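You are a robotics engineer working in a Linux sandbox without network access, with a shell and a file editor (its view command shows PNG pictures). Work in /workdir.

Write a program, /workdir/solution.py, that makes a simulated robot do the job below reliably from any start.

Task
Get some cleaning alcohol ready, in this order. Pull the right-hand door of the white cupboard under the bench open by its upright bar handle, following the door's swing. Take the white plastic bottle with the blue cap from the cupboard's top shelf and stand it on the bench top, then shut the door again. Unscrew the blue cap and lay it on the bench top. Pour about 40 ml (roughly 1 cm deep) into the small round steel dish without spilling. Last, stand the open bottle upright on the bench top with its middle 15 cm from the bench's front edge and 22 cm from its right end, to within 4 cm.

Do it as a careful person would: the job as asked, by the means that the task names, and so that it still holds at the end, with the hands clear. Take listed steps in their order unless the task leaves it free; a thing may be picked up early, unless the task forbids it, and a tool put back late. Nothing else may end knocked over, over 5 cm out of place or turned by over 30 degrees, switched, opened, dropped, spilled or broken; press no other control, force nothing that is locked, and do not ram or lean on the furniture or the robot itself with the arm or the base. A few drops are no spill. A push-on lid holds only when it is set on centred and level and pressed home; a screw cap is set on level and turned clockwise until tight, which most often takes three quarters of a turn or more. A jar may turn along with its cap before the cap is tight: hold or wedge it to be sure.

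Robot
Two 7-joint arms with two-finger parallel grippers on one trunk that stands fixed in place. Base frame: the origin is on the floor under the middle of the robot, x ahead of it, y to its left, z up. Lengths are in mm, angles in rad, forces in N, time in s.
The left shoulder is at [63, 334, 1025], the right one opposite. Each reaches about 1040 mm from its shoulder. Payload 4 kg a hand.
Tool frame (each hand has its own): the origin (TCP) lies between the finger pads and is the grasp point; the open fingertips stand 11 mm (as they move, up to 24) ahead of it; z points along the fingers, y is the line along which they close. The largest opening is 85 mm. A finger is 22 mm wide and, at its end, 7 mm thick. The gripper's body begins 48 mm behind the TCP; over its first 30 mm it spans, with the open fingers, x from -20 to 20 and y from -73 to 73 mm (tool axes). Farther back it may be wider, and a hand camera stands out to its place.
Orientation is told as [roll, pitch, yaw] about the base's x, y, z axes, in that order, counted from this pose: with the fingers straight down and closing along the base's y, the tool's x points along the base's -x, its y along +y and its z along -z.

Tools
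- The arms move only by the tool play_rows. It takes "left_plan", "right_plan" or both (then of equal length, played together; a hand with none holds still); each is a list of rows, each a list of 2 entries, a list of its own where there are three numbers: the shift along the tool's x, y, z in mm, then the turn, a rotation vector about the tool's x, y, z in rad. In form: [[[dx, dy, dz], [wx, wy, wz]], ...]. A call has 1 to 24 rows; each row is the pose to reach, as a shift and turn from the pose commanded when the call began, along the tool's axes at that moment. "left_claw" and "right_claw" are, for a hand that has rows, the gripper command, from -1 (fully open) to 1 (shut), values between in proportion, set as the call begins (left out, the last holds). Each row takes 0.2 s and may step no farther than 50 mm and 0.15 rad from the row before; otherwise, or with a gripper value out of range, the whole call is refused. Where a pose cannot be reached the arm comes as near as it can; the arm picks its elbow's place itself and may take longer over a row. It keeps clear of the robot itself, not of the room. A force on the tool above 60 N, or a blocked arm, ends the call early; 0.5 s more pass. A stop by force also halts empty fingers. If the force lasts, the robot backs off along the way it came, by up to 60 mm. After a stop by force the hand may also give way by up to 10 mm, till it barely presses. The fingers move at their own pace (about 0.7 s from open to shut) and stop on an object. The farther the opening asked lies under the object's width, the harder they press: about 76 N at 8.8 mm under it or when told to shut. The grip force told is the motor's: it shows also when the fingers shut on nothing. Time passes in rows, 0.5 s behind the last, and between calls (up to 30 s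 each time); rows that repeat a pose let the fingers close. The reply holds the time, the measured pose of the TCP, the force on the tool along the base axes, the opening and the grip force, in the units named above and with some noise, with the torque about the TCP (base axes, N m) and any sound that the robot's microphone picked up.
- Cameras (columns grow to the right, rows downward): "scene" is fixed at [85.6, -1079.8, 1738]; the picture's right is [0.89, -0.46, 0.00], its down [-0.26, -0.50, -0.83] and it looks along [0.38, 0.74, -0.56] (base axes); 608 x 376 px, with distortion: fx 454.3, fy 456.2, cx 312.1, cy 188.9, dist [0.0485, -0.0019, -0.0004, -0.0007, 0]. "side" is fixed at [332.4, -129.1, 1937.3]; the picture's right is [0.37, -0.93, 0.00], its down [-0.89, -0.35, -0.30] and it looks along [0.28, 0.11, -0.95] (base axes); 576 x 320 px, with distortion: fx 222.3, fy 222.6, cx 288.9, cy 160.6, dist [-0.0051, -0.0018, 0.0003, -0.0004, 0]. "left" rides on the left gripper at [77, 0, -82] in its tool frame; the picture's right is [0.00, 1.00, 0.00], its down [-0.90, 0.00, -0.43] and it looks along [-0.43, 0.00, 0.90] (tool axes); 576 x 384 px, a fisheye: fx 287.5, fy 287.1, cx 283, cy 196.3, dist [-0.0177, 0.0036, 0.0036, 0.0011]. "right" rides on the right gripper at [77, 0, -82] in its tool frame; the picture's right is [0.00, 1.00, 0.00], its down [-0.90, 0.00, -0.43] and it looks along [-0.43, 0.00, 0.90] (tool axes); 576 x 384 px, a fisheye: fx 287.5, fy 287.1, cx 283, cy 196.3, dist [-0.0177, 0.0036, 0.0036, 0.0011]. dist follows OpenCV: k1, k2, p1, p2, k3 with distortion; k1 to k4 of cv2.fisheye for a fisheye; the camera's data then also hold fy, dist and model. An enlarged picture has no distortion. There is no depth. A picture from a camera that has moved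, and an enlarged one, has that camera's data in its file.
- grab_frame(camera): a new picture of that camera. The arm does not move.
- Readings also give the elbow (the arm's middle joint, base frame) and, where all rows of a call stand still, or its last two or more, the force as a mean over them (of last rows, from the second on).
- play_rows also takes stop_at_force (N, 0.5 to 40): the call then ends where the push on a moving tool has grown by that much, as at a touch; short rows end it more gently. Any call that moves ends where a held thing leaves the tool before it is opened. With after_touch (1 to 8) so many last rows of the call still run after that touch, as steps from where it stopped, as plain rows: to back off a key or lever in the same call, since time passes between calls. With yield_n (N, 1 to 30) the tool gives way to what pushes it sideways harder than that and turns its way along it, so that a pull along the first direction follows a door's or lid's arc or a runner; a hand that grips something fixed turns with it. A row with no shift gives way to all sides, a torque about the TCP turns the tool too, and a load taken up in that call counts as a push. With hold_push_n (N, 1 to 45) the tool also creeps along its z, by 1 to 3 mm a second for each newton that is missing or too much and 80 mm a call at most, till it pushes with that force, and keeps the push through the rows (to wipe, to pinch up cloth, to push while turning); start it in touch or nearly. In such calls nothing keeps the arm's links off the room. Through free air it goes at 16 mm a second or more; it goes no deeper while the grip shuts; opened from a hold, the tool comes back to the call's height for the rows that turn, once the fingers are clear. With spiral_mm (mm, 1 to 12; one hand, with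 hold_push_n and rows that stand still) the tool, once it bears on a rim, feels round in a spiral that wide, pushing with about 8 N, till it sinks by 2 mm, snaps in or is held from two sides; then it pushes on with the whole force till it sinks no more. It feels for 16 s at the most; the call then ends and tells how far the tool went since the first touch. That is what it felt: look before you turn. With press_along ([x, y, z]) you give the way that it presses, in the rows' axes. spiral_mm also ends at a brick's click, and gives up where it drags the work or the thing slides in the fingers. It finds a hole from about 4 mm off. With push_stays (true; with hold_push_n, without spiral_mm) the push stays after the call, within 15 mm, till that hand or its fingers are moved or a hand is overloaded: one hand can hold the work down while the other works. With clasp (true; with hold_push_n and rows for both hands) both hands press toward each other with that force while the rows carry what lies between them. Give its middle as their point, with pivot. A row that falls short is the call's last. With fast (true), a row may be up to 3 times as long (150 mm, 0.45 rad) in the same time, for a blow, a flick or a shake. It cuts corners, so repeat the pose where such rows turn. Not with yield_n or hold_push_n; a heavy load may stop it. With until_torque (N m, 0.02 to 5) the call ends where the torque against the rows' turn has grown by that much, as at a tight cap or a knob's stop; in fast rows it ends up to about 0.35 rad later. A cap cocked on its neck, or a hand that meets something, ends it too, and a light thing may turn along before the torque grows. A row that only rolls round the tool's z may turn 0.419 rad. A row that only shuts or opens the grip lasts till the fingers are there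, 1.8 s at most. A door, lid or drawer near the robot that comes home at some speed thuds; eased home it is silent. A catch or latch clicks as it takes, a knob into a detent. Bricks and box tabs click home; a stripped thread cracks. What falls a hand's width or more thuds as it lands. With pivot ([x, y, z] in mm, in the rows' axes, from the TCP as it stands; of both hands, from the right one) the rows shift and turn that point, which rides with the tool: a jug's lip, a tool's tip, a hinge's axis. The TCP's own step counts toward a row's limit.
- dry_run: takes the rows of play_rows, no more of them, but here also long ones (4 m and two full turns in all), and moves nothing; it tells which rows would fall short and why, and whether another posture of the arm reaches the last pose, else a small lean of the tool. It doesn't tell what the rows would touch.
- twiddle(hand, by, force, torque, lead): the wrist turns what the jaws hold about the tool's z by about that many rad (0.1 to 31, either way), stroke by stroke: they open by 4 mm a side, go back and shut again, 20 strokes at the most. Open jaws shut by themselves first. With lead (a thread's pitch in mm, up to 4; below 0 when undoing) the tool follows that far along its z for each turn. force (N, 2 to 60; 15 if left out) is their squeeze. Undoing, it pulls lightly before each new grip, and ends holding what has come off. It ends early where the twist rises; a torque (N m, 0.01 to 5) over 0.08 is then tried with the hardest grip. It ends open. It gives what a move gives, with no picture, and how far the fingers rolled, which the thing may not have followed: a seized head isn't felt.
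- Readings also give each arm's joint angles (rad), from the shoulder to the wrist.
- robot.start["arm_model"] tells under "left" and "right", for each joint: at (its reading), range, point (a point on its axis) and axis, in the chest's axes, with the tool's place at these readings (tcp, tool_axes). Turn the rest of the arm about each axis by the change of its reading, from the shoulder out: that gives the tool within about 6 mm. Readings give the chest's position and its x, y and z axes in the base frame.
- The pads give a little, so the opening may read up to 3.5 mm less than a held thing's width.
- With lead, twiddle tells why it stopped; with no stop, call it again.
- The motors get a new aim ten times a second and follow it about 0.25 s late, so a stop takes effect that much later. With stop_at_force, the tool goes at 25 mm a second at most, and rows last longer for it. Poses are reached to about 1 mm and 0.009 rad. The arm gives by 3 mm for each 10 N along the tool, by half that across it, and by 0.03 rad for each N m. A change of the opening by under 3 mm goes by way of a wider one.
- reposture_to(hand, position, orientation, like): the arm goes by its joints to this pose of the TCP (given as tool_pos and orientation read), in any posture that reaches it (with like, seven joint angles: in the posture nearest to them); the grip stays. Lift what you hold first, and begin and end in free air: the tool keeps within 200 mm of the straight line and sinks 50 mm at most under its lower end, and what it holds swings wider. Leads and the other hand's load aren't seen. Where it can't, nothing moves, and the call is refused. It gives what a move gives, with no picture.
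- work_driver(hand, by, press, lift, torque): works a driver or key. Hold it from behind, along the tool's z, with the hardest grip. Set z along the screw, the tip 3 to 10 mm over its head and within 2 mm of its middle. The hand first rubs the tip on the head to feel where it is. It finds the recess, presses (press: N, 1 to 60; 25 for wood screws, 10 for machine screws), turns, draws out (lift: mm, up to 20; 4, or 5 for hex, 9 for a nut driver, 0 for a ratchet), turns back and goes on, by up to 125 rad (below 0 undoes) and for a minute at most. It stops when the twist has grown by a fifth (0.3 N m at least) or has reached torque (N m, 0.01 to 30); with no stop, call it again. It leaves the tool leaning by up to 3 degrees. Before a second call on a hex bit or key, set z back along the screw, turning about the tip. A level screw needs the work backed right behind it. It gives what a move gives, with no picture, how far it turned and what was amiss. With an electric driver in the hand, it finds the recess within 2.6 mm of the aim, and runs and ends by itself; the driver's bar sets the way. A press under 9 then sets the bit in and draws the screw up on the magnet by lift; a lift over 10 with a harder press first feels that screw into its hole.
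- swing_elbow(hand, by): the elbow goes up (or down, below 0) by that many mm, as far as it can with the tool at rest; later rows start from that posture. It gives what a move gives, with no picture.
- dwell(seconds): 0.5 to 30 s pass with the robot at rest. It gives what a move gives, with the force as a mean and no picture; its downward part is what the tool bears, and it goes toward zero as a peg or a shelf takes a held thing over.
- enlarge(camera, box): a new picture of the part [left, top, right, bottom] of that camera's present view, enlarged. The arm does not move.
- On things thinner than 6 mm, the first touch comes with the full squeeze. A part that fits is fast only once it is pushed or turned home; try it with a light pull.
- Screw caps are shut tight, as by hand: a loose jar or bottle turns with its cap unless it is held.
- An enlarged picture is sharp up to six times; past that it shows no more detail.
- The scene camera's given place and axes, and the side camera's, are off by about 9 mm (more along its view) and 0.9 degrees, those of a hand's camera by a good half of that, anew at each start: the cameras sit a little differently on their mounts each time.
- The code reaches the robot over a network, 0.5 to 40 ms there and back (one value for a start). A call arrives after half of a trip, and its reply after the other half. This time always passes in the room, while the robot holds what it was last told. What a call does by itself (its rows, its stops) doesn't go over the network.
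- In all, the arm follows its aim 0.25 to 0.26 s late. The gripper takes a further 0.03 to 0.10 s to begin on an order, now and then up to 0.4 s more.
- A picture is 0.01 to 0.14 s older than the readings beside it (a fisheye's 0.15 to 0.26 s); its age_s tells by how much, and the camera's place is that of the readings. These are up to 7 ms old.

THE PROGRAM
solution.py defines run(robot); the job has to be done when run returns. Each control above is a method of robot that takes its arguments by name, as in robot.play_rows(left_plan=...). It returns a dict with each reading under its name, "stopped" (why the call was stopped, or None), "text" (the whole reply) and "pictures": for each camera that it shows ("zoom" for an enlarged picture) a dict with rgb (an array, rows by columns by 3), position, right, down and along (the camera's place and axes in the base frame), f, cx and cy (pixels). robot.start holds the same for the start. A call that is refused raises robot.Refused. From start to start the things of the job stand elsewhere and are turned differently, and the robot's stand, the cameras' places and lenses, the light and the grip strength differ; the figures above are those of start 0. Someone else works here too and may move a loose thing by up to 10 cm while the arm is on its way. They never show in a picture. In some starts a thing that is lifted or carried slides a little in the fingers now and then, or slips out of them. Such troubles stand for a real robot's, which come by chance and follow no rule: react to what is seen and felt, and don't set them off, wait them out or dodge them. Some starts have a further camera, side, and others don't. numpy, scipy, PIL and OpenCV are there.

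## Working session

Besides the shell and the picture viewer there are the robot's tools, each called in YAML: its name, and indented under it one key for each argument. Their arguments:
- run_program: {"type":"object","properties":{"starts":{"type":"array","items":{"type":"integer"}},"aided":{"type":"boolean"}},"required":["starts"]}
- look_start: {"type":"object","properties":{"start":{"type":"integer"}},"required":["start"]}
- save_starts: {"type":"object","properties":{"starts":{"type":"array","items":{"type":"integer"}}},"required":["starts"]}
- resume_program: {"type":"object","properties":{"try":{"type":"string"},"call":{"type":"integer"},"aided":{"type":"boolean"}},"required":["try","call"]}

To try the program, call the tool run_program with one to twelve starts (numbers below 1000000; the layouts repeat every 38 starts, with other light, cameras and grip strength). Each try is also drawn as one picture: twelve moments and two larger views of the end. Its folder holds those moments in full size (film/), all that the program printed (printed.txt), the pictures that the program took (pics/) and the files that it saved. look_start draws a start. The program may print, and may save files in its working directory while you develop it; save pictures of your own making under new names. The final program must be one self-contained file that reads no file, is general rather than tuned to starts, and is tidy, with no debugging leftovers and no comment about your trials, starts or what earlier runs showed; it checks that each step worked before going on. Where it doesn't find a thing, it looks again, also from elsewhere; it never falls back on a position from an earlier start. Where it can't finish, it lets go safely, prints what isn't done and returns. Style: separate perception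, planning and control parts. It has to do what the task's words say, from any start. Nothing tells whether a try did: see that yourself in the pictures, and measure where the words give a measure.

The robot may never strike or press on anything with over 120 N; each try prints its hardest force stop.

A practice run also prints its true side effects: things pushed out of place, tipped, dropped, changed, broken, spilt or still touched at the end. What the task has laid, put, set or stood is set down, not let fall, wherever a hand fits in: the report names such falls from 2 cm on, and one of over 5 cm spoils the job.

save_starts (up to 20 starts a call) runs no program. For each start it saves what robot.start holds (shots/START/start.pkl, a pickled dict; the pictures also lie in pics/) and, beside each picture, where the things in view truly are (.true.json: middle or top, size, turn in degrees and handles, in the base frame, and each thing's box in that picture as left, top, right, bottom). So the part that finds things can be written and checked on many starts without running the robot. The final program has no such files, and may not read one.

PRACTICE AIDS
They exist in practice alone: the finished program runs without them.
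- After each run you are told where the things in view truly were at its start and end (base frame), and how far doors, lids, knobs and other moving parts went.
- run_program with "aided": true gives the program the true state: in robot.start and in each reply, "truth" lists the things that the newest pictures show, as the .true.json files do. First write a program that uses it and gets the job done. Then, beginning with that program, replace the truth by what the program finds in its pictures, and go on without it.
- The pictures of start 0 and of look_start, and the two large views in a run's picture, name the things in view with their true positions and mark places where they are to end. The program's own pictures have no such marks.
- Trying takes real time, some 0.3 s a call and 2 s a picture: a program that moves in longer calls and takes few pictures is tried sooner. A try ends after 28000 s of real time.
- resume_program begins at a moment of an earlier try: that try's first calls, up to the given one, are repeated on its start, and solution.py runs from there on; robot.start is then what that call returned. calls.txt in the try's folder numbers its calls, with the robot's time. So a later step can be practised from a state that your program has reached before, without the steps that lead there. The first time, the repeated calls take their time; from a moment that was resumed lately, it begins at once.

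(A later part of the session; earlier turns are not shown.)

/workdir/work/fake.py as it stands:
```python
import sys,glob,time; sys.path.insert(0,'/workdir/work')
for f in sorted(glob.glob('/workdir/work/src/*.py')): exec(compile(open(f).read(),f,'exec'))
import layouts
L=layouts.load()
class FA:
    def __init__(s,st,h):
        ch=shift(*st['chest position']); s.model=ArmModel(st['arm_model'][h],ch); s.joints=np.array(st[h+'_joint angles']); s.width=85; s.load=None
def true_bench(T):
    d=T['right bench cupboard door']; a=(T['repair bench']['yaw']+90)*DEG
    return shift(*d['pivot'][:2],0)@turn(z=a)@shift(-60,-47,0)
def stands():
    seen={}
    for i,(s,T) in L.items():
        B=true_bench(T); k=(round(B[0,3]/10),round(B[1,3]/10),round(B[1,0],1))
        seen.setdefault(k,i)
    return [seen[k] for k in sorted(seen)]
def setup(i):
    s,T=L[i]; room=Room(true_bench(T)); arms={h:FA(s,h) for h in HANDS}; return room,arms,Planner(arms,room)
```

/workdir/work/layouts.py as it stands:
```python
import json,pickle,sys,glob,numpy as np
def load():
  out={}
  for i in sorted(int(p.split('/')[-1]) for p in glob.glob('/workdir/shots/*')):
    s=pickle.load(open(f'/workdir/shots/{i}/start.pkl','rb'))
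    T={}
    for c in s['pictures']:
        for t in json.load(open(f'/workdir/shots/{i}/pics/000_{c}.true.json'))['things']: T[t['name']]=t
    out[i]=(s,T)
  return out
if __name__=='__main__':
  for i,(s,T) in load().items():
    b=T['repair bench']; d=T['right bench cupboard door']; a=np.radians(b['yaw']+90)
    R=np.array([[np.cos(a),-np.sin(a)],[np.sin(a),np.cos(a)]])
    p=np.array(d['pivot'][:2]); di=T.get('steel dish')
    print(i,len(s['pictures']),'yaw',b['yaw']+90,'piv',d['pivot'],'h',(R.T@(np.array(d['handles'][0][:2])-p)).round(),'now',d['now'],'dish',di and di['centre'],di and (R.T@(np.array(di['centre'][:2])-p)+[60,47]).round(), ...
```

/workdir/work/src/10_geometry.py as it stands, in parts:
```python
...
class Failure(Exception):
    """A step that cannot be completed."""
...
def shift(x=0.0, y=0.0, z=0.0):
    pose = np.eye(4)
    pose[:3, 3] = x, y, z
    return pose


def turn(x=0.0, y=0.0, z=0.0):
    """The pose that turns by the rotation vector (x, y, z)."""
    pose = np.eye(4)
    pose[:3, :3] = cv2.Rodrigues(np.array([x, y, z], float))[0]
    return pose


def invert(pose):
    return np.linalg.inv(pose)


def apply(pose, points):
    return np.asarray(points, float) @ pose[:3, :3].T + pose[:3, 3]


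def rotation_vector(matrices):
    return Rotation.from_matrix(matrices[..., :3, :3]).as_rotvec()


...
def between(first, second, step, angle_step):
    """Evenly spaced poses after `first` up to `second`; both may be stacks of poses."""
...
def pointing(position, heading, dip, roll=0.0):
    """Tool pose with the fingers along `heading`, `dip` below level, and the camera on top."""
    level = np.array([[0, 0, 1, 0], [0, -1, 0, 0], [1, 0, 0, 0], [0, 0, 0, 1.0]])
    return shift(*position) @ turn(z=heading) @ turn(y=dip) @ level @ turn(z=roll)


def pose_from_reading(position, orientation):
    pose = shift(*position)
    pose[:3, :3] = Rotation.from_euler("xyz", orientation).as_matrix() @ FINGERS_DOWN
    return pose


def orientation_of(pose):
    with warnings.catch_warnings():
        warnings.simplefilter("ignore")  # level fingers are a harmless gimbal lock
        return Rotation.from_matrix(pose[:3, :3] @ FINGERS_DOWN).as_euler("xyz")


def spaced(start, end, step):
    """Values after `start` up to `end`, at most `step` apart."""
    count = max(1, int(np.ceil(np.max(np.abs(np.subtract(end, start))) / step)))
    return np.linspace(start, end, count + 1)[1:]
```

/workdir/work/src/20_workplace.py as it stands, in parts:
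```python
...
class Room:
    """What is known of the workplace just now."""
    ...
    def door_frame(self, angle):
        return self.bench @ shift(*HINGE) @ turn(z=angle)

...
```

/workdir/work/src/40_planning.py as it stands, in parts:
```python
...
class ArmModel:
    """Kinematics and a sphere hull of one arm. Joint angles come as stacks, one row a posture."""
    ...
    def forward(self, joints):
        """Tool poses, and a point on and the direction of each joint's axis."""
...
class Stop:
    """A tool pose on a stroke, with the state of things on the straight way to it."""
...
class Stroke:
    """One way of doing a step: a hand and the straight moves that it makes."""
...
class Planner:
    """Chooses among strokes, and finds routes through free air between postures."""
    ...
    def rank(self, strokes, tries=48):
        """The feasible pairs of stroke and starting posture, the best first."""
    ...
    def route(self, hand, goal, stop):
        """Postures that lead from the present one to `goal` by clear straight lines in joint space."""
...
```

```bash
cd /workdir && cat > /tmp/t.py <<'E'
exec(open('/workdir/work/fake.py').read())
rng=np.random.default_rng(0)
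for i in [8,27,2,12,0,1,6]:
    room,arms,P=setup(i); t=time.time()
    ig=('handle','other arm')
    def mk(hand,roll,dip,h0,h1,A,B):
        def at(a): return room.door_frame(a*DEG)@pointing(HANDLE,np.interp(a,[A,B],[h0,h1])*DEG,dip*DEG,roll)@shift(z=-4)
        st=[Stop(at(A)@shift(z=-50),40,door=A*DEG,ignore=ig),Stop(at(A),40,door=A*DEG,ignore=ig)]+[Stop(at(a),12,door=a*DEG,ignore=ig) for a in spaced(A,B,3)]+[Stop(at(B)@shift(z=-50),35,door=B*DEG,ignore=ig)]
        return Stroke(hand,st,details=(round(roll),dip,h0,h1))
    for A,B in((0,25),(0,35),(0,50),(25,95),(35,95),(50,95)):
      for hand in HANDS:
        R=P.rank([mk(hand,r,d,h0,h0+dh,A,B) for r,d,h0,dh in product((0,np.pi),(10,25,35,50,60,68),(-45,-30,-15,0,15,30,45),(0,-25)) if h0+dh>-56],24)
        R.sort(key=lambda r:-r.margin); seen={}
        for r in R: seen.setdefault(r.details,round(float(r.margin),2))
        if R: print(i,A,B,hand,list(seen.items())[:4],R and R[0].joints.round(1))
E
python3 /tmp/t.py
```

```text
8 0 25 left [((3, 35, 0, -25), 0.99), ((3, 25, 0, -25), 0.98), ((3, 35, -15, -40), 0.87), ((3, 25, -15, -40), 0.86)] [ 0.7  1.2 -0.9  1.7  1.9  1.5  0.7]
8 0 25 right [((0, 10, -15, -40), 0.64), ((3, 10, -30, -55), 0.42), ((0, 10, -30, -55), 0.42), ((3, 10, 45, 45), 0.29)] [ 1.3  1.3  0.1  2.1 -1.4 -1.4 -0.3]
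8 0 35 left [((3, 35, -15, -40), 0.87), ((3, 25, -15, -40), 0.86), ((0, 10, -15, -40), 0.77), ((3, 25, -30, -55), 0.33)] [-2.4 -0.9  2.7  2.   2.1  1.1  0.5]
8 0 35 right [((0, 10, -30, -55), 0.42), ((3, 10, 45, 45), 0.31), ((0, 10, 45, 45), 0.24), ((3, 25, -30, -55), 0.14)] [ 1.1  1.2 -0.1  1.8 -1.7 -1.5  0. ]
8 0 50 right [((0, 10, 45, 45), 0.32), ((0, 10, 45, 20), 0.3), ((3, 10, 45, 20), 0.29), ((3, 10, 45, 45), 0.24)] [-1.1  1.9 -0.9  2.4 -2.5  0.7 -1.6]
8 25 95 right [((3, 50, 45, 45), 0.39), ((3, 25, 45, 20), 0.37), ((0, 25, 45, 45), 0.37), ((0, 25, 45, 20), 0.37)] [-0.8  0.9 -1.   2.4 -2.6 -0.   0.8]
8 35 95 right [((3, 10, 30, 5), 0.54), ((0, 10, 30, 5), 0.53), ((0, 50, 45, 45), 0.39), ((3, 50, 45, 45), 0.39)] [-1.1  1.4 -0.3  2.3 -1.2  0.9  0.4]
8 50 95 right [((3, 10, 15, -10), 0.6), ((3, 25, 30, 5), 0.6), ((0, 25, 30, 5), 0.6), ((0, 25, 30, 30), 0.6)] [-1.5  1.4 -0.5  2.3 -0.7  0.7 -0.1]
27 0 25 left [((3, 35, 0, 0), 1.0), ((3, 35, 0, -25), 0.99), ((3, 25, 0, -25), 0.98), ((3, 35, 15, -10), 0.87)] [ 0.8  0.9 -0.5  2.   1.9  1.2  0.4]
27 0 25 right [((3, 35, -15, -40), 0.87), ((3, 25, -15, -40), 0.86), ((0, 10, 0, -25), 0.52), ((0, 10, -30, -30), 0.42)] [ 1.1  0.9 -0.1  1.9  1.5  1.   0.4]
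27 0 35 left [((3, 35, 0, -25), 0.99), ((3, 25, 0, -25), 0.98), ((3, 35, -15, -40), 0.8), ((0, 10, 0, -25), 0.75)] [ 0.9  0.9 -0.4  2.   1.9  1.2  0.4]
27 0 35 right [((3, 25, -15, -40), 0.37), ((0, 10, -30, -55), 0.34), ((3, 10, 45, 45), 0.33), ((3, 25, -30, -55), 0.33)] [ 0.8  1.2 -0.6  1.9  1.8  1.6  0.3]
27 0 50 left [((3, 35, -30, -55), 0.27)] [-2.8 -0.9  2.7  2.4  2.8  1.2  0.4]
27 0 50 right [((0, 10, 45, 45), 0.29), ((3, 10, 45, 45), 0.29), ((3, 35, 45, 45), 0.23), ((3, 10, 45, 20), 0.13)] [-0.   1.5 -0.3  2.4 -2.5  1.8 -2.4]
27 25 95 right [((0, 50, 45, 45), 0.39), ((3, 50, 45, 45), 0.39), ((3, 10, 45, 20), 0.37), ((3, 10, 45, 45), 0.36)] [-0.6  1.  -1.2  2.4 -0.9 -0.4  2. ]
27 35 95 right [((3, 50, 45, 45), 0.39), ((0, 50, 45, 45), 0.39), ((3, 25, 45, 45), 0.37), ((3, 25, 45, 20), 0.37)] [-0.6  0.9 -1.   2.4 -0.9 -0.  -0.9]
27 50 95 right [((3, 10, 30, 5), 0.59), ((3, 10, 30, 30), 0.59), ((0, 10, 30, 30), 0.59), ((0, 50, 45, 45), 0.39)] [-1.5  2.  -1.1  2.2 -2.4 -0.6  1.5]
2 0 25 left [((3, 35, 15, -10), 0.87), ((3, 35, 15, 15), 0.87), ((3, 25, 15, -10), 0.86), ((0, 10, 15, -10), 0.78)] [1.1 0.9 0.1 2.1 1.7 0.9 0.2]
2 0 25 right [((3, 35, 0, -25), 0.99), ((3, 25, 0, -25), 0.98), ((3, 35, -15, -40), 0.87), ((3, 25, -15, -40), 0.86)] [ 1.2  0.9 -0.   1.9  1.7  0.9  0.4]
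2 0 35 left [((3, 35, 15, 15), 0.87), ((3, 35, 15, -10), 0.87), ((3, 25, 15, -10), 0.82), ((0, 10, 15, -10), 0.61)] [1.3 0.9 0.4 2.1 1.6 0.7 0.2]
2 0 35 right [((3, 35, -15, -40), 0.87), ((3, 25, -15, -40), 0.76), ((3, 35, 0, -25), 0.43), ((0, 10, 45, 45), 0.37)] [ 0.8  1.1 -0.7  1.6  1.7  1.5  0.6]
2 0 50 left [((3, 35, 0, -25), 0.44), ((3, 35, 45, 20), 0.32), ((3, 35, 15, 15), 0.23), ((0, 25, 0, -25), 0.22)] [-2.6 -1.   2.6  2.4  2.2  1.4  0.2]
2 0 50 right [((3, 25, 45, 45), 0.37), ((3, 10, 45, 45), 0.37), ((0, 10, 45, 45), 0.37), ((3, 35, 45, 45), 0.32)] [-0.   1.4 -0.9  2.3 -0.  -1.3 -2.1]
2 25 95 left [((3, 68, -30, -30), 0.44), ((3, 68, -15, -40), 0.42), ((3, 68, 0, -25), 0.42), ((3, 68, -45, -45), 0.07)] [-2.9 -0.6  2.4  2.1  1.4  0.7  1.2]
2 25 95 right [((3, 68, 30, 30), 0.44), ((3, 50, 45, 45), 0.39), ((0, 50, 45, 45), 0.39), ((0, 10, 45, 20), 0.37)] [ 0.1  0.8 -1.1  2.  -1.7 -0.7 -1. ]
2 35 95 left [((3, 68, -30, -30), 0.44), ((3, 68, -15, -40), 0.42), ((3, 68, 0, -25), 0.42), ((3, 68, -45, -45), 0.07)] [-2.8 -0.8  2.1  2.1  1.3  1.   0.9]
2 35 95 right [((3, 68, 30, 30), 0.42), ((0, 50, 45, 45), 0.39), ((3, 50, 45, 45), 0.39), ((0, 10, 45, 20), 0.37)] [ 0.4  0.5 -0.4  2.2  0.1  0.1 -2.8]
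2 50 95 left [((3, 68, -30, -30), 0.44), ((3, 68, -15, -40), 0.42), ((3, 68, 0, -25), 0.42), ((3, 68, -45, -45), 0.07)] [-2.6 -0.9  2.   1.9  1.3  1.3  0.6]
2 50 95 right [((3, 10, 30, 30), 0.46), ((0, 10, 30, 30), 0.45), ((0, 10, 30, 5), 0.43), ((3, 68, 30, 30), 0.43)] [-1.1  1.9 -0.9  2.4  0.8  0.  -1.6]
12 0 25 left [((3, 35, 0, 0), 1.0), ((3, 35, 0, -25), 0.99), ((3, 25, 0, -25), 0.98), ((3, 35, 15, 15), 0.87)] [ 0.9  1.  -0.3  1.8  1.8  1.1  0.6]
12 0 25 right [((3, 25, -15, -40), 0.84), ((3, 35, -15, -40), 0.76), ((0, 10, -15, -40), 0.51), ((3, 10, -30, -30), 0.42)] [ 0.7  1.1 -0.5  2.   1.9  1.5  0.2]
12 0 35 left [((3, 35, -15, -40), 0.87), ((3, 25, -15, -40), 0.86), ((3, 10, -15, -40), 0.77), ((3, 35, 0, -25), 0.74)] [ 0.6  1.  -0.5  2.   2.3  1.1  0.5]
12 0 35 right [((3, 25, 45, 45), 0.37), ((3, 10, 45, 45), 0.37), ((0, 10, 45, 45), 0.37), ((3, 10, 30, 30), 0.35)] [-0.4  1.2 -0.6  2.4 -2.7  1.   0.7]
12 0 50 left [((0, 10, -30, -55), 0.42), ((3, 25, -30, -55), 0.33), ((3, 35, -30, -55), 0.27)] [ 0.9  1.3  0.1  2.2 -0.3 -1.7 -0.2]
12 0 50 right [((3, 25, 45, 45), 0.37), ((3, 10, 45, 20), 0.37), ((0, 10, 45, 20), 0.37), ((3, 10, 45, 45), 0.37)] [-0.5  1.3 -0.8  2.4 -2.8  1.   0.9]
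12 25 95 right [((3, 60, 30, 30), 0.6), ((3, 68, 30, 30), 0.44), ((0, 50, 45, 20), 0.39), ((3, 50, 45, 20), 0.39)] [-0.2  0.6 -0.6  2.3  0.2 -0.  -2.6]
12 35 95 right [((3, 60, 30, 30), 0.62), ((3, 10, 30, 5), 0.59), ((0, 10, 30, 5), 0.59), ((3, 68, 30, 30), 0.44)] [-0.7  1.4 -1.7  2.3 -1.5 -1.  -0.5]
12 50 95 right [((3, 10, 15, -10), 0.65), ((0, 10, 15, 15), 0.65), ((0, 10, 15, -10), 0.65), ((3, 10, 15, 15), 0.65)] [-1.6  1.8 -0.9  2.3  0.3  0.3 -1.1]
0 0 25 left [((3, 35, 0, 0), 1.0), ((3, 25, 0, 0), 1.0), ((3, 10, 0, 0), 1.0), ((0, 10, 0, 0), 1.0)] [ 1.5  1.3  1.   1.5 -0.3  0.2  2.2]
0 0 25 right [((3, 35, -15, -40), 0.87), ((0, 10, -15, -40), 0.86), ((3, 10, -15, -40), 0.86), ((3, 25, -15, -40), 0.86)] [-1.9 -1.2 -2.2  1.9 -0.2 -0.1  2.1]
0 0 35 left [((3, 35, 0, -25), 0.99), ((3, 25, 0, -25), 0.98), ((3, 35, -15, -15), 0.87), ((3, 35, 15, -10), 0.87)] [-2.7 -1.3  2.2  1.5 -1.  -1.3 -2.1]
0 0 35 right [((0, 10, 15, 15), 0.62), ((3, 35, 30, 30), 0.6), ((3, 25, 30, 30), 0.6), ((0, 10, 30, 30), 0.59)] [ 2.8 -1.6  2.4  2.2  0.3 -1.7  1. ]
0 0 50 left [((3, 35, 0, -25), 0.61), ((3, 25, -30, -55), 0.33), ((3, 35, -30, -55), 0.27)] [ 0.9  1.  -0.1  1.5  1.7  0.8  0.8]
0 0 50 right [((0, 10, 15, 15), 0.86), ((3, 35, 15, 15), 0.71), ((3, 35, 30, 30), 0.6), ((3, 35, 30, 5), 0.6)] [-0.3  1.6 -0.8  2.2  0.3 -1.7  1. ]
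0 25 95 right [((3, 60, 15, -10), 0.9), ((3, 60, 15, 15), 0.9), ((3, 50, 15, 15), 0.89), ((3, 60, 0, 0), 0.89)] [ 0.4  0.6  0.3  2.1 -1.6  0.4 -1.1]
0 35 95 right [((3, 60, 0, 0), 0.92), ((3, 60, 15, -10), 0.9), ((3, 60, 15, 15), 0.9), ((0, 10, 15, -10), 0.85)] [-0.7  1.5 -1.8  2.2 -1.3 -1.4 -0.9]
0 50 95 right [((3, 60, 15, 15), 0.9), ((3, 60, 15, -10), 0.9), ((3, 50, 15, -10), 0.89), ((3, 50, 15, 15), 0.89)] [ 2.1 -0.9  2.   2.1  0.9  0.4 -2.6]
1 0 25 left [((3, 35, 0, 0), 1.0), ((3, 25, 0, 0), 1.0), ((3, 10, 0, 0), 1.0), ((0, 10, 0, 0), 1.0)] [ 1.3  1.2  0.9  1.5 -0.1  0.1  2.1]
1 0 25 right [((3, 35, 0, -25), 0.99), ((3, 10, 0, -25), 0.97), ((0, 10, 0, -25), 0.93), ((3, 35, -15, -40), 0.87)] [-1.8 -1.5 -1.7  1.8 -2.3  0.7 -2.2]
1 0 35 left [((3, 35, 0, 0), 1.0), ((3, 25, 0, 0), 1.0), ((3, 35, 0, -25), 0.99), ((3, 25, 0, -25), 0.98)] [ 1.3  1.2  1.   1.5 -0.7  0.1  2.7]
1 0 35 right [((3, 35, 15, 15), 0.87), ((3, 25, 15, 15), 0.86), ((3, 10, -15, -40), 0.81), ((0, 10, -15, -40), 0.77)] [ 0.1  1.  -0.6  2.  -0.5 -0.8 -2.5]
1 0 50 left [((3, 35, 0, -25), 0.99), ((3, 25, 0, -25), 0.98), ((3, 35, -15, -40), 0.87), ((3, 25, -15, -40), 0.86)] [ 0.7  1.  -0.3  1.5  1.9  0.8  0.8]
1 0 50 right [((3, 35, 15, 15), 0.87), ((3, 25, 15, 15), 0.86), ((0, 10, 15, 15), 0.86), ((0, 10, 0, 0), 0.78)] [-0.   1.1 -0.7  1.9 -0.5 -0.9 -2.3]
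1 25 95 right [((3, 60, 0, -25), 1.0), ((3, 50, 0, 0), 1.0), ((3, 60, 15, 15), 0.9), ((3, 60, 15, -10), 0.9)] [ 0.3  0.6 -0.   1.9 -0.5  0.  -2.5]
1 35 95 right [((3, 60, 0, -25), 1.0), ((3, 60, 0, 0), 1.0), ((3, 50, 0, 0), 0.98), ((3, 50, 0, -25), 0.92)] [-0.   0.6 -0.3  2.  -0.5  0.  -2.3]
1 50 95 right [((3, 60, 0, 0), 1.0), ((3, 60, 0, -25), 1.0), ((3, 50, 0, 0), 0.93), ((3, 50, 0, -25), 0.93)] [ 0.4  0.6  0.5  2.1 -1.5  0.7 -0.9]
6 0 25 left [((3, 35, 15, 15), 0.87), ((3, 35, 15, -10), 0.87), ((3, 25, 15, -10), 0.86), ((3, 25, 15, 15), 0.86)] [-1.9 -1.3 -1.9  2.1 -1.   0.2  2.5]
6 0 25 right [((3, 35, 0, 0), 1.0), ((0, 10, 0, 0), 1.0), ((3, 25, 0, 0), 1.0), ((3, 35, 0, -25), 0.99)] [ 1.4  1.2  0.5  1.3  0.1 -0.1  2.5]
6 0 35 left [((3, 35, 15, -10), 0.87), ((3, 35, 15, 15), 0.87), ((3, 25, 15, 15), 0.86), ((3, 25, 15, -10), 0.86)] [-1.9 -1.6 -1.6  2.1  1.8 -0.6 -0.3]
6 0 35 right [((3, 35, 0, 0), 1.0), ((3, 25, 0, 0), 1.0), ((0, 10, 0, 0), 1.0), ((3, 35, 0, -25), 0.99)] [ 1.4  1.2  0.6  1.3  0.2 -0.1  2.3]
6 0 50 left [((3, 35, 15, -10), 0.87), ((3, 25, 15, -10), 0.86), ((3, 10, 15, -10), 0.86), ((0, 10, 15, -10), 0.86)] [1.2 1.2 1.1 2.2 0.3 0.1 1.3]
6 0 50 right [((3, 35, 0, 0), 1.0), ((3, 25, 0, 0), 1.0), ((0, 10, 0, 0), 1.0), ((3, 35, 0, -25), 0.99)] [ 1.4  1.2  0.6  1.3  0.3 -0.1  2.2]
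6 25 95 left [((3, 68, -30, -30), 0.44), ((3, 50, -30, -55), 0.44), ((3, 68, -15, -40), 0.42), ((3, 68, 0, -25), 0.42)] [-0.4  0.7 -0.9  2.2  1.4  0.9  0.9]
6 25 95 right [((3, 50, 0, -25), 1.0), ((3, 60, 0, -25), 1.0), ((0, 35, 0, -25), 0.99), ((3, 35, 0, -25), 0.99)] [ 1.4  1.1  0.9  1.5  1.4 -0.8  1.5]
6 35 95 left [((0, 50, -30, -55), 0.5), ((3, 50, -30, -55), 0.5), ((3, 68, -30, -30), 0.44), ((3, 68, -15, -40), 0.42)] [-1.9 -0.8 -2.3  2.2  0.3  0.3 -1.8]
6 35 95 right [((3, 50, 0, -25), 1.0), ((3, 60, 0, -25), 1.0), ((0, 35, 0, -25), 0.99), ((3, 35, 0, -25), 0.99)] [ 0.9  0.9  0.3  1.5  1.7 -0.5  1.8]
6 50 95 left [((0, 50, -30, -55), 0.5), ((3, 50, -30, -55), 0.5), ((3, 68, -30, -30), 0.44), ((3, 68, -15, -40), 0.42)] [-2.1 -0.8 -2.7  1.8  0.5  0.8 -2.2]
6 50 95 right [((3, 50, 0, -25), 1.0), ((3, 60, 0, -25), 1.0), ((3, 35, 0, -25), 0.99), ((0, 35, 0, -25), 0.99)] [ 0.6  0.9  0.   1.5  2.  -0.7  1.9]
```

```bash
cd /workdir && cat > work/src/50_control.py <<'E'
# ======================================================================================
# Control
# ======================================================================================

class Link:
    """The connection to the robot; keeps the newest readings."""

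    def __init__(self, robot):
        self.robot = robot
        self.readings = dict(robot.start)

    def call(self, name, **arguments):
        reply = getattr(self.robot, name)(**arguments)
        self.readings.update(reply)
        return reply

    def picture(self, camera):
        return View(self.call("grab_frame", camera=camera)["pictures"][camera])


class Arm:
    """Moves one hand."""

    def __init__(self, link, hand):
        self.link, self.hand = link, hand
        chest = shift(*link.readings["chest position"])
        chest[:3, :3] = np.array(link.readings["chest axes"]).T
        self.model = ArmModel(link.readings["arm_model"][hand], chest)
        self.aim = self.pose  # the commanded pose, from which rows are counted
        self.load = None  # the held bottle's foot in the tool frame

    def reading(self, name):
        return np.array(self.link.readings[f"{self.hand}_{name}"], float)

    @property
    def pose(self):
        return pose_from_reading(self.reading("tool_pos"), self.reading("orientation"))

    @property
    def joints(self):
        return self.reading("joint angles")

    @property
    def width(self):
        return float(self.reading("width"))

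    def play(self, poses, **options):
        """Play one row for each pose; gives the reason if the robot stopped early."""
        for first in range(0, len(poses), 24):
            part = poses[first:first + 24]
            steps = invert(self.aim) @ np.array(part)
            rows = [[step[:3, 3].tolist(), rotation_vector(step).tolist()] for step in steps]
            stopped = self.link.call("play_rows", **{f"{self.hand}_plan": rows}, **options)["stopped"]
            astray = gap(self.pose, part[-1])[0] > 12
            self.aim = self.pose if stopped or astray or "yield_n" in options else part[-1]
            if stopped or (astray and "yield_n" not in options):
                return stopped or "the hand fell short"
        return None

    def move(self, *poses, step=30.0, angle_step=0.1, **options):
        """Go straight through the poses; gives the reason if the robot stopped early."""
        rows = [self.aim]
        for pose in poses:
            rows += between(rows[-1], pose, step, angle_step)
        return self.play(rows[1:], **options)

    def grip(self, opening):
        self.play([self.aim] * 2, **{f"{self.hand}_claw": float(np.clip(1 - 2 * opening / 85, -1, 1))})
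        return self.width

    def travel(self, route):
        """Follow a route by the joints, in pieces short enough to stay close to it."""
        for start, end in zip(route, route[1:]):
            for joints in spaced(start, end, 0.7):
                pose = self.model.forward(joints[None])[0][0]
                reply = self.link.call("reposture_to", hand=self.hand, position=pose[:3, 3].tolist(),
                                       orientation=orientation_of(pose).tolist(), like=joints.tolist())
                self.aim = self.pose if reply["stopped"] else pose
                if reply["stopped"]:
                    raise Failure(reply["stopped"])


E
cat > work/dev.py <<'E'

# ---- development only ----
import time as _time, pickle as _pickle
np.set_printoptions(suppress=True, precision=2, linewidth=200)
TRUTH={}; _N=[0]; _T0=_time.time()
def _note(r):
    for x in r.get('truth') or []: TRUTH[x['name']]=x
_call=Link.call
def call(self,name,**a):
    _N[0]+=1; t=_time.time()
    try: r=_call(self,name,**a)
    except self.robot.Refused as e:
        _N[0]-=1; print('   #REFUSED',name,e); raise
    _note(r)
    h=a.get('hand') or ('left' if 'left_plan' in a else 'right' if 'right_plan' in a else None)
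    s=f"   #{_N[0]} t={self.readings['t']} [{_time.time()-_T0:.0f}] {name} "
    o={k:(round(v,2) if isinstance(v,float) else v) for k,v in a.items() if k not in('left_plan','right_plan','hand','position','orientation','like')}
    if o: s+=str(o)+' '
    if h and h+'_tool_pos' in r:
        s+=f"{h[0].upper()} {r[h+'_tool_pos']} F{r[h+'_contact_force']} T{r[h+'_ft_torque']} w{r[h+'_width']}/{r[h+'_grip_force']} q{np.array(r[h+'_joint angles']).round(2).tolist()}"
        if 'like' in a: s+=' dq%.2f'%np.abs(np.array(a['like'])-r[h+'_joint angles']).max()
    ex=[l for l in r['text'].split('\n') if (not l.startswith(('t:','left_','right_','chest','left joints','right joints','stops so far','taken')) or (name=='dwell' and 'mean' in l))]
    print(s,' | '.join(ex))
    return r
Link.call=call
E
cat > work/e2.py <<'E'
def run(robot):
    _note(robot.start); link=Link(robot); arms={h:Arm(link,h) for h in HANDS}
    d=TRUTH['right bench cupboard door']; a=(TRUTH['repair bench']['yaw']+90)*DEG
    room=Room(shift(*d['pivot'][:2],0)@turn(z=a)@shift(-60,-47,0)); P=Planner(arms,room); B=room.bench
    def begin(S):
        for s in P.rank(S)[:10]:
            A=arms[s.hand]; t=_time.time(); r=P.route(s.hand,s.joints,Stop(None,A.width,A.load))
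            print('begin',s.hand,s.details,round(s.margin,2),s.joints,r and len(r),round(_time.time()-t,1))
            if r: A.travel(r); return s,A
        raise Failure('no stroke')
    def look(h):
        link.call('dwell',seconds=0.5); link.call('grab_frame',camera=h)
    def park(h):
        sg=1 if h=='left' else -1
        begin([Stroke(h,[Stop(pointing((250,sg*620,1250),sg*hd*DEG,80*DEG,r))]) for hd in (30,60,90) for r in (0,np.pi)])
    def swing(A0,A1):
        def mk(hand,roll,dip,h0,h1):
            ig=('handle',)
            def at(a): return room.door_frame(a*DEG)@pointing(HANDLE,np.interp(a,[A0,A1],[h0,h1])*DEG,dip*DEG,roll)@shift(z=-4)
            st=[Stop(at(A0)@shift(z=-70),40,door=A0*DEG,ignore=ig),Stop(at(A0),40,door=A0*DEG,ignore=ig)]+[Stop(at(a),12,door=a*DEG,ignore=ig) for a in spaced(A0,A1,3)]+[Stop(at(A1)@shift(z=-60),35,door=A1*DEG,ignore=ig)]
            return Stroke(hand,st,details=(round(roll),dip,h0,h1))
        s,A=begin([mk(hand,r,d,h0,h0+dh) for hand,r,d,h0,dh in product(HANDS,(0,np.pi),(10,30,50,60),(-30,-15,0,15,30,45),(0,-25))])
        A.grip(45); look(s.hand); A.move(s.stops[1].pose,step=12); A.grip(6)
        A.move(*[x.pose for x in s.stops[2:-1]],step=7); A.grip(35); A.move(s.stops[-1].pose,step=15)
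        link.call('dwell',seconds=3); look(s.hand); print(TRUTH['right bench cupboard door'])
        return s.hand
    s,A=begin([Stroke(h,[Stop(B@pointing((60,350,1250),hd*DEG,55*DEG))]) for h in HANDS for hd in(-30,0,30)]); look(s.hand)
    park('left'); park('right')
    park(swing(0,35)); park(swing(35,95))
    s,A=begin([Stroke(h,[Stop(B@pointing(p,hd*DEG,dp*DEG)) for p,dp in(((-60,220,700),0),((40,215,680),10))]) for h in HANDS for hd in(-30,-15,0,15)])
    look(s.hand); A.move(s.stops[1].pose); look(s.hand)
    link.call('enlarge',camera=s.hand,box=[140,30,430,300])
    for t in TRUTH.values():
        if 'centre' in t: print(t['name'],apply(invert(B),t['centre']).round(),t.get('size'),t.get('yaw'),t.get('foot_top_z'))
E
cat work/src/*.py work/dev.py work/e2.py > solution.py
```

```text
(no output)
```

run_program:
  starts: [0]
  aided: true

```text
start 0: the program ran to its end; ended at 117 s after 59 calls; force stops 0; side effects: cupboard door2 is still touched; picture: runs/004_start0/film.png
truly, at the start (base frame, mm): right bench cupboard door middle [719.0, -224.0, 529.0], turned to 0.0 degrees (shut 0.0, open 108.0); repair bench top [920.0, 310.0, 940.0], turned -90.0 degrees; steel dish middle [748.0, 129.0, 956.0], turned -169.0 degrees
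truly, at the end (base frame, mm): right bench cupboard door middle [719.0, -224.0, 529.0], turned to -0.0 degrees (shut 0.0, open 108.0); repair bench top [920.0, 310.0, 940.0], turned -90.0 degrees; steel dish middle [748.0, 129.0, 956.0], turned -169.0 degrees; left bench cupboard door middle [719.0, 74.0, 529.0], turned to 0.0 degrees (shut 0.0, open 108.0); board brush middle [944.0, -152.0, 948.0], turned -86.0 degrees; propeller middle [949.0, -292.0, 942.0], turned -90.0 degrees; propeller middle [952.0, -367.0, 942.0], turned -65.0 degrees; propeller middle [1026.0, -290.0, 942.0], turned -40.0 degrees; brass tip cleaner middle [980.0, -45.0, 957.0], turned -90.0 degrees
truly, parts that move: right bench cupboard door turns from 0 (shut) to 108 (open) degrees: 0 at the start, 0 to 34.7 on the way, -0 at the end; left bench cupboard door turns from 0 (shut) to 108 (open) degrees: 0 at the start, 0 to 0 on the way, 0 at the end
, 1.48, -0.42, 1.54, -0.21] dq0.00 
   #48 t=101.2 [79] reposture_to R [249.7, -620.1, 1250.4] F[-0.7, -0.5, 0.0] T[0.01, 0.03, 0.01] w35.6/0.0 q[-0.26, -0.03, 0.7, 1.24, 0.04, 1.75, -0.08] dq0.04 
begin left None 0.05 [ 1.24  1.7   0.14  0.93  1.78  1.3  -2.68] 3 0.2
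   #49 t=104.8 [82] reposture_to L [479.3, 550.7, 1207.0] F[-0.2, 0.5, 0.3] T[0.02, 0.0, -0.02] w35.1/0.0 q[0.36, 0.38, 0.66, 1.18, 0.49, 1.6, -0.7] dq0.02 
   #50 t=107.3 [84] reposture_to L [666.7, 244.7, 1156.3] F[0.9, 0.2, -0.5] T[0.0, 0.0, 0.02] w35.1/0.0 q[0.9, 0.8, 0.56, 1.12, 0.92, 1.44, -1.32] dq0.00 
   #51 t=109.8 [86] reposture_to L [569.8, -211.7, 1009.0] F[-0.3, -0.7, -0.7] T[-0.01, -0.01, 0.01] w35.1/0.1 q[1.43, 1.23, 0.46, 1.05, 1.35, 1.27, -1.94] dq0.02 
   #52 t=111.6 [87] reposture_to L [587.1, -224.4, 861.1] F[-0.6, -0.4, 0.5] T[-0.01, 0.0, 0.01] w35.1/0.1 q[1.34, 1.46, 0.32, 1.0, 1.56, 1.27, -2.31] dq0.03 
   #53 t=113.4 [88] reposture_to L [590.0, -199.3, 700.0] F[0.1, 0.7, 0.9] T[0.0, 0.02, 0.01] w35.1/0.0 q[1.25, 1.69, 0.16, 0.94, 1.77, 1.29, -2.69] dq0.02 
   #54 t=114.4 [89] dwell {'seconds': 0.5}  left_mean force: [-0.14, 0.34, 0.37] | right_mean force: [-0.04, 0.2, 0.1]
   #55 t=114.4 [90] grab_frame {'camera': 'left'}  
   #56 t=115.7 [91] play_rows L [685.5, -207.2, 679.7] F[-9.8, 2.1, 3.6] T[0.03, -0.15, 0.18] w35.3/2.2 q[1.08, 1.71, 0.14, 0.71, 1.75, 1.03, -2.46] heard: click
   #57 t=116.7 [92] dwell {'seconds': 0.5}  left_mean force: [-10.86, 2.07, 3.14] | right_mean force: [-0.04, -0.04, -0.41]
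   #58 t=116.7 [93] grab_frame {'camera': 'left'}  
   #59 t=116.7 [94] enlarge {'camera': 'left', 'box': [140, 30, 430, 300]}  1.56 times; it has an f, cx and cy of its own
right bench cupboard door [ 69. 196. 529.] None None None
steel dish [ 98. 549. 956.] [82.0, 80.0, 32.0] -169.0 [940.0, 972.0]
board brush [294. 268. 948.] [140.0, 14.0, 17.0] -86.0 [940.0, 957.0]
brass tip cleaner [330. 375. 957.] [66.0, 64.0, 35.0] -90.0 [940.0, 975.0]
propeller [376. 130. 942.] [52.0, 57.0, 5.0] -40.0 [940.0, 945.0]
green circuit board [335. 690. 945.] [70.0, 50.0, 10.0] -85.0 [940.0, 950.0]
left bench cupboard door [ 69. 494. 529.] None None None
hot air pencil [438. 455. 993.] [168.0, 23.0, 23.0] 0.0 [951.0, 1035.0]
soldering iron [441. 525. 992.] [174.0, 18.0, 18.0] 0.0 [951.0, 1033.0]
drone frame [345. 855. 951.] [108.0, 99.0, 22.0] -88.0 [940.0, 961.0]
soldering iron cord [403. 604. 959.] None None None
spliced lead [405. 684. 943.] [102.0, 10.0, 6.0] -87.0 [940.0, 946.0]
```

```bash
cd /workdir/runs/004_start0; sed -n 1,54p printed.txt | cut -c1-230
```

```text
begin right None 1.0 [ 0.43  0.61  0.32  0.53 -0.36  1.43  0.25] 2 0.0
   #1 t=2.5 [2] reposture_to R [426.7, -141.4, 1204.0] F[-0.2, -0.7, -0.4] T[-0.01, 0.03, -0.03] w85.1/0.1 q[0.47, 0.14, 0.06, 1.21, -0.08, 1.65, 2.04] dq0.02 
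   #2 t=4.9 [4] reposture_to R [528.1, -112.4, 1222.8] F[0.7, -0.7, 0.0] T[-0.03, -0.02, -0.01] w85.1/0.0 q[0.45, 0.3, 0.15, 0.99, -0.18, 1.57, 1.45] dq0.01 
   #3 t=7.4 [6] reposture_to R [623.8, -90.3, 1238.8] F[0.3, -0.2, 0.0] T[0.0, -0.02, 0.02] w85.1/0.0 q[0.44, 0.45, 0.24, 0.77, -0.27, 1.49, 0.85] dq0.01 
   #4 t=9.8 [8] reposture_to R [709.5, -69.9, 1250.7] F[-0.4, 0.0, 0.1] T[-0.04, -0.02, -0.02] w85.1/0.0 q[0.43, 0.61, 0.32, 0.53, -0.36, 1.43, 0.25] dq0.00 
   #5 t=10.8 [9] dwell {'seconds': 0.5}  left_mean force: [0.09, 0.19, 0.03] | right_mean force: [-0.07, 0.04, 0.1]
   #6 t=10.8 [10] grab_frame {'camera': 'right'}  
begin left None 0.83 [-0.58 -0.02  0.39  1.23  0.02  1.75 -0.07] 2 0.0
   #7 t=13.4 [11] reposture_to L [419.3, 242.8, 1200.7] F[0.2, -1.1, 0.2] T[0.01, 0.02, -0.01] w85.3/0.1 q[0.38, 0.12, 0.16, 1.24, -0.0, 1.74, 1.87] dq0.03 
   #8 t=16.0 [13] reposture_to L [417.9, 390.3, 1218.4] F[1.5, 0.9, 0.1] T[-0.04, 0.01, 0.0] w85.3/0.1 q[0.04, 0.07, 0.21, 1.24, 0.01, 1.74, 1.22] dq0.01 
   #9 t=18.6 [15] reposture_to L [357.2, 523.1, 1234.6] F[0.6, -0.5, -0.6] T[-0.02, -0.01, 0.02] w85.3/0.0 q[-0.16, 0.02, 0.42, 1.24, 0.01, 1.75, 0.58] dq0.12 
   #10 t=21.2 [17] reposture_to L [250.0, 620.0, 1250.3] F[-0.2, 0.5, -0.4] T[-0.01, -0.01, 0.04] w85.3/0.0 q[-0.36, -0.02, 0.61, 1.23, 0.03, 1.75, -0.08] dq0.22 
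begin right None 0.83 [-0.16 -0.03  0.79  1.24  0.04  1.75 -0.08] 2 0.0
   #11 t=22.8 [18] reposture_to R [571.0, -452.0, 1275.6] F[0.1, -0.1, 0.8] T[-0.01, -0.01, -0.04] w85.1/0.0 q[0.12, 0.28, 0.53, 0.89, -0.15, 1.59, 0.09] dq0.02 
   #12 t=24.4 [19] reposture_to R [249.0, -619.9, 1250.3] F[-0.7, -0.1, 0.6] T[0.0, -0.01, 0.01] w85.1/0.1 q[-0.18, -0.04, 0.77, 1.24, 0.04, 1.75, -0.08] dq0.02 
begin left (3, 30, 0, -25) 0.98 [1.13 1.04 0.19 1.54 1.64 0.71 0.64] 3 0.1
   #13 t=30.1 [25] reposture_to L [490.2, 484.3, 1109.2] F[-0.8, 0.9, -0.6] T[0.0, -0.01, 0.03] w85.3/0.0 q[0.2, 0.36, 0.46, 1.31, 0.22, 1.51, 0.08] dq0.02 
   #14 t=32.3 [27] reposture_to L [557.3, 195.2, 928.7] F[0.3, 0.5, -0.7] T[0.0, 0.01, 0.01] w85.3/0.1 q[0.78, 0.74, 0.3, 1.39, 0.44, 1.26, 0.23] dq0.04 
   #15 t=35.2 [29] reposture_to L [386.9, -43.2, 718.9] F[0.0, -1.3, 0.4] T[-0.02, 0.0, 0.01] w85.3/0.0 q[1.36, 1.12, 0.2, 1.46, 0.61, 1.01, 0.41] dq0.02 
   #16 t=37.6 [30] reposture_to L [523.2, -78.2, 772.8] F[0.0, -0.9, -0.1] T[-0.02, 0.02, 0.01] w85.3/0.1 q[1.25, 1.08, 0.2, 1.5, 1.12, 0.86, 0.54] dq0.01 
   #17 t=39.8 [32] reposture_to L [609.0, -120.2, 818.8] F[1.0, -0.3, 1.1] T[-0.01, 0.03, -0.03] w85.3/0.1 q[1.13, 1.04, 0.2, 1.54, 1.64, 0.7, 0.63] dq0.01 
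   #18 t=41.1 [33] play_rows {'left_claw': -0.06} L [608.7, -120.6, 818.9] F[-0.6, 0.2, -1.0] T[0.01, -0.03, -0.03] w45.3/0.0 q[1.13, 1.04, 0.2, 1.54, 1.64, 0.71, 0.64] 
   #19 t=42.1 [33] dwell {'seconds': 0.5}  left_mean force: [0.16, -0.05, -0.18] | right_mean force: [-0.03, 0.04, 0.08]
   #20 t=42.1 [34] grab_frame {'camera': 'left'}  
   #21 t=43.8 [35] play_rows L [669.4, -120.8, 784.1] F[-0.6, -0.9, 0.3] T[-0.04, -0.02, -0.01] w45.3/0.0 q[1.04, 1.16, 0.21, 1.38, 1.65, 0.65, 0.69] 
   #22 t=46.1 [37] play_rows {'left_claw': 0.86} L [669.1, -121.4, 784.2] F[-0.5, -0.5, 0.0] T[-0.06, 0.12, -0.08] w11.4/35.1 q[1.04, 1.16, 0.21, 1.38, 1.65, 0.64, 0.69] 
   #23 t=51.4 [41] play_rows L [531.1, -188.8, 783.8] F[1.2, -0.1, 0.3] T[-0.01, -0.06, 0.19] w11.4/45.2 q[1.25, 1.21, 0.07, 1.2, 1.26, 1.04, 0.86] 
   #24 t=52.5 [42] play_rows {'left_claw': 0.18} L [530.5, -188.7, 784.0] F[0.3, -0.8, 1.0] T[0.01, -0.05, -0.02] w35.1/0.3 q[1.25, 1.21, 0.07, 1.21, 1.27, 1.04, 0.85] 
   #25 t=53.8 [43] play_rows L [479.6, -197.0, 813.1] F[-0.3, -0.6, 0.1] T[0.0, 0.02, -0.02] w35.1/0.1 q[1.33, 1.14, 0.04, 1.26, 1.23, 1.11, 0.84] 
   #26 t=57.3 [45] dwell {'seconds': 3}  left_mean force: [-0.13, 0.13, 0.09] | right_mean force: [0.09, 0.15, -0.14]
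   #27 t=58.3 [46] dwell {'seconds': 0.5}  left_mean force: [0.12, -0.2, 0.07] | right_mean force: [0.05, -0.05, -0.14]
   #28 t=58.3 [47] grab_frame {'camera': 'left'}  
{'name': 'right bench cupboard door', 'centre': [632.0, -246.0, 529.0], 'handles': [[535.0, -188.0, 782.0]], 'moves': 'turns', 'axis': [0.0, 0.0, 1.0], 'pivot': [710.0, -373.0, 527.0], 'now': 34.7, 'shut_open': [0.0, 108.0]}
begin left None 0.83 [-0.18 -0.03  0.77  1.24  0.04  1.75 -0.08] 3 0.0
   #29 t=60.8 [49] reposture_to L [695.1, 27.1, 1193.5] F[0.4, -0.5, -0.5] T[-0.01, 0.03, 0.0] w35.1/0.1 q[1.0, 0.83, 0.29, 0.92, 1.18, 1.38, 0.66] dq0.01 
   #30 t=63.9 [51] reposture_to L [545.5, 505.4, 1242.9] F[0.5, -0.5, 1.3] T[0.0, 0.04, -0.01] w35.1/0.0 q[0.39, 0.39, 0.49, 1.08, 0.63, 1.57, 0.28] dq0.04 
   #31 t=66.2 [52] reposture_to L [250.1, 619.5, 1249.7] F[-0.9, 0.9, -0.7] T[0.01, -0.02, 0.0] w35.1/0.0 q[-0.15, -0.04, 0.8, 1.24, 0.04, 1.75, -0.08] dq0.03 
begin right (3, 60, 15, -10) 0.9 [ 0.41  0.56  0.59  2.17 -1.43  0.72 -0.97] 2 0.0
   #32 t=71.2 [58] reposture_to R [458.6, -466.0, 1115.5] F[-0.2, 0.7, -0.2] T[0.03, 0.0, -0.02] w85.1/0.1 q[-0.0, 0.16, 0.69, 1.55, -0.44, 1.4, -0.38] dq0.02 
   #33 t=73.3 [60] reposture_to R [542.8, -296.5, 990.3] F[-1.3, -0.4, -1.5] T[0.03, 0.01, 0.01] w85.1/0.0 q[0.19, 0.35, 0.61, 1.86, -0.92, 1.04, -0.69] dq0.04 
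   #34 t=75.4 [61] reposture_to R [510.0, -216.6, 845.9] F[0.1, 0.0, 0.5] T[0.0, 0.04, -0.05] w85.1/0.0 q[0.39, 0.55, 0.56, 2.17, -1.43, 0.7, -0.97] dq0.03 
   #35 t=76.7 [62] play_rows {'right_claw': -0.06} R [510.1, -216.4, 845.9] F[-0.2, 1.0, 0.0] T[0.02, 0.0, -0.03] w45.2/0.1 q[0.39, 0.55, 0.56, 2.17, -1.43, 0.7, -0.97] 
   #36 t=77.8 [62] dwell {'seconds': 0.5}  left_mean force: [0.17, -0.13, -0.01] | right_mean force: [-0.09, 0.03, -0.01]
   #37 t=77.8 [63] grab_frame {'camera': 'right'}  
   #38 t=79.5 [64] play_rows R [532.2, -189.4, 784.7] F[0.3, 0.4, -1.4] T[-0.01, -0.02, 0.01] w45.2/0.0 q[0.4, 0.73, 0.48, 2.12, -1.68, 0.67, -0.79] 
   #39 t=80.8 [65] play_rows {'right_claw': 0.86} R [532.2, -189.4, 784.7] F[-0.1, 0.0, -0.1] T[0.01, 0.01, 0.01] w6.3/0.0 q[0.4, 0.73, 0.48, 2.12, -1.68, 0.67, -0.79] 
   #40 t=86.3 [68] play_rows R [458.0, -328.7, 785.6] F[-0.4, 0.2, -0.2] T[-0.01, 0.01, 0.0] w6.3/0.0 q[0.01, 0.76, 0.58, 2.12, -1.25, 0.98, -0.38] 
   #41 t=90.0 [71] play_rows R [462.3, -434.8, 786.0] F[0.3, -0.3, -0.9] T[0.0, 0.02, 0.0] w6.3/0.0 q[-0.19, 0.87, 0.63, 1.81, -0.97, 1.21, -0.29] 
   #42 t=91.1 [72] play_rows {'right_claw': 0.18} R [462.3, -434.8, 785.9] F[1.0, -0.5, 0.2] T[-0.03, 0.0, 0.0] w35.6/0.1 q[-0.19, 0.87, 0.63, 1.81, -0.97, 1.21, -0.29] 
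   #43 t=92.6 [73] play_rows R [459.1, -464.6, 837.6] F[-0.3, 0.0, 0.3] T[0.02, -0.05, 0.0] w35.6/0.1 q[-0.23, 0.79, 0.67, 1.73, -0.87, 1.33, -0.35] 
   #44 t=96.1 [75] dwell {'seconds': 3}  left_mean force: [-0.07, -0.02, 0.08] | right_mean force: [-0.07, -0.07, -0.01]
   #45 t=97.1 [75] dwell {'seconds': 0.5}  left_mean force: [0.24, 0.14, -0.21] | right_mean force: [-0.12, 0.32, -0.1]
   #46 t=97.1 [76] grab_frame {'camera': 'right'}  
{'name': 'right bench cupboard door', 'centre': [687.0, -226.0, 529.0], 'handles': [[620.0, -135.0, 782.0]], 'moves': 'turns', 'axis': [0.0, 0.0, 1.0], 'pivot': [710.0, -373.0, 527.0], 'now': 12.2, 'shut_open': [0.0, 108.0]}
```

```bash
cd /workdir && python3 - <<'E'
s=open('work/e2.py').read()
s=s.replace("link.call('dwell',seconds=3); look(s.hand);","room.door=A1*DEG; look(s.hand);")
s=s.replace("    look(s.hand); A.move(s.stops[1].pose); look(s.hand)","    A.grip(85); look(s.hand); A.move(s.stops[1].pose); look(s.hand)")
s=s.replace("((-60,220,700),0),((40,215,680),10)","((-60,220,700),0),((20,215,740),20)")
open('work/e2.py','w').write(s)
E
sed -i 's/spaced(start, end, 0.7)/spaced(start, end, 1.0)/' work/src/50_control.py
cat work/src/*.py work/dev.py work/e2.py > solution.py; echo "    print(' '*1500)" >> solution.py
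```

```text
(no output)
```

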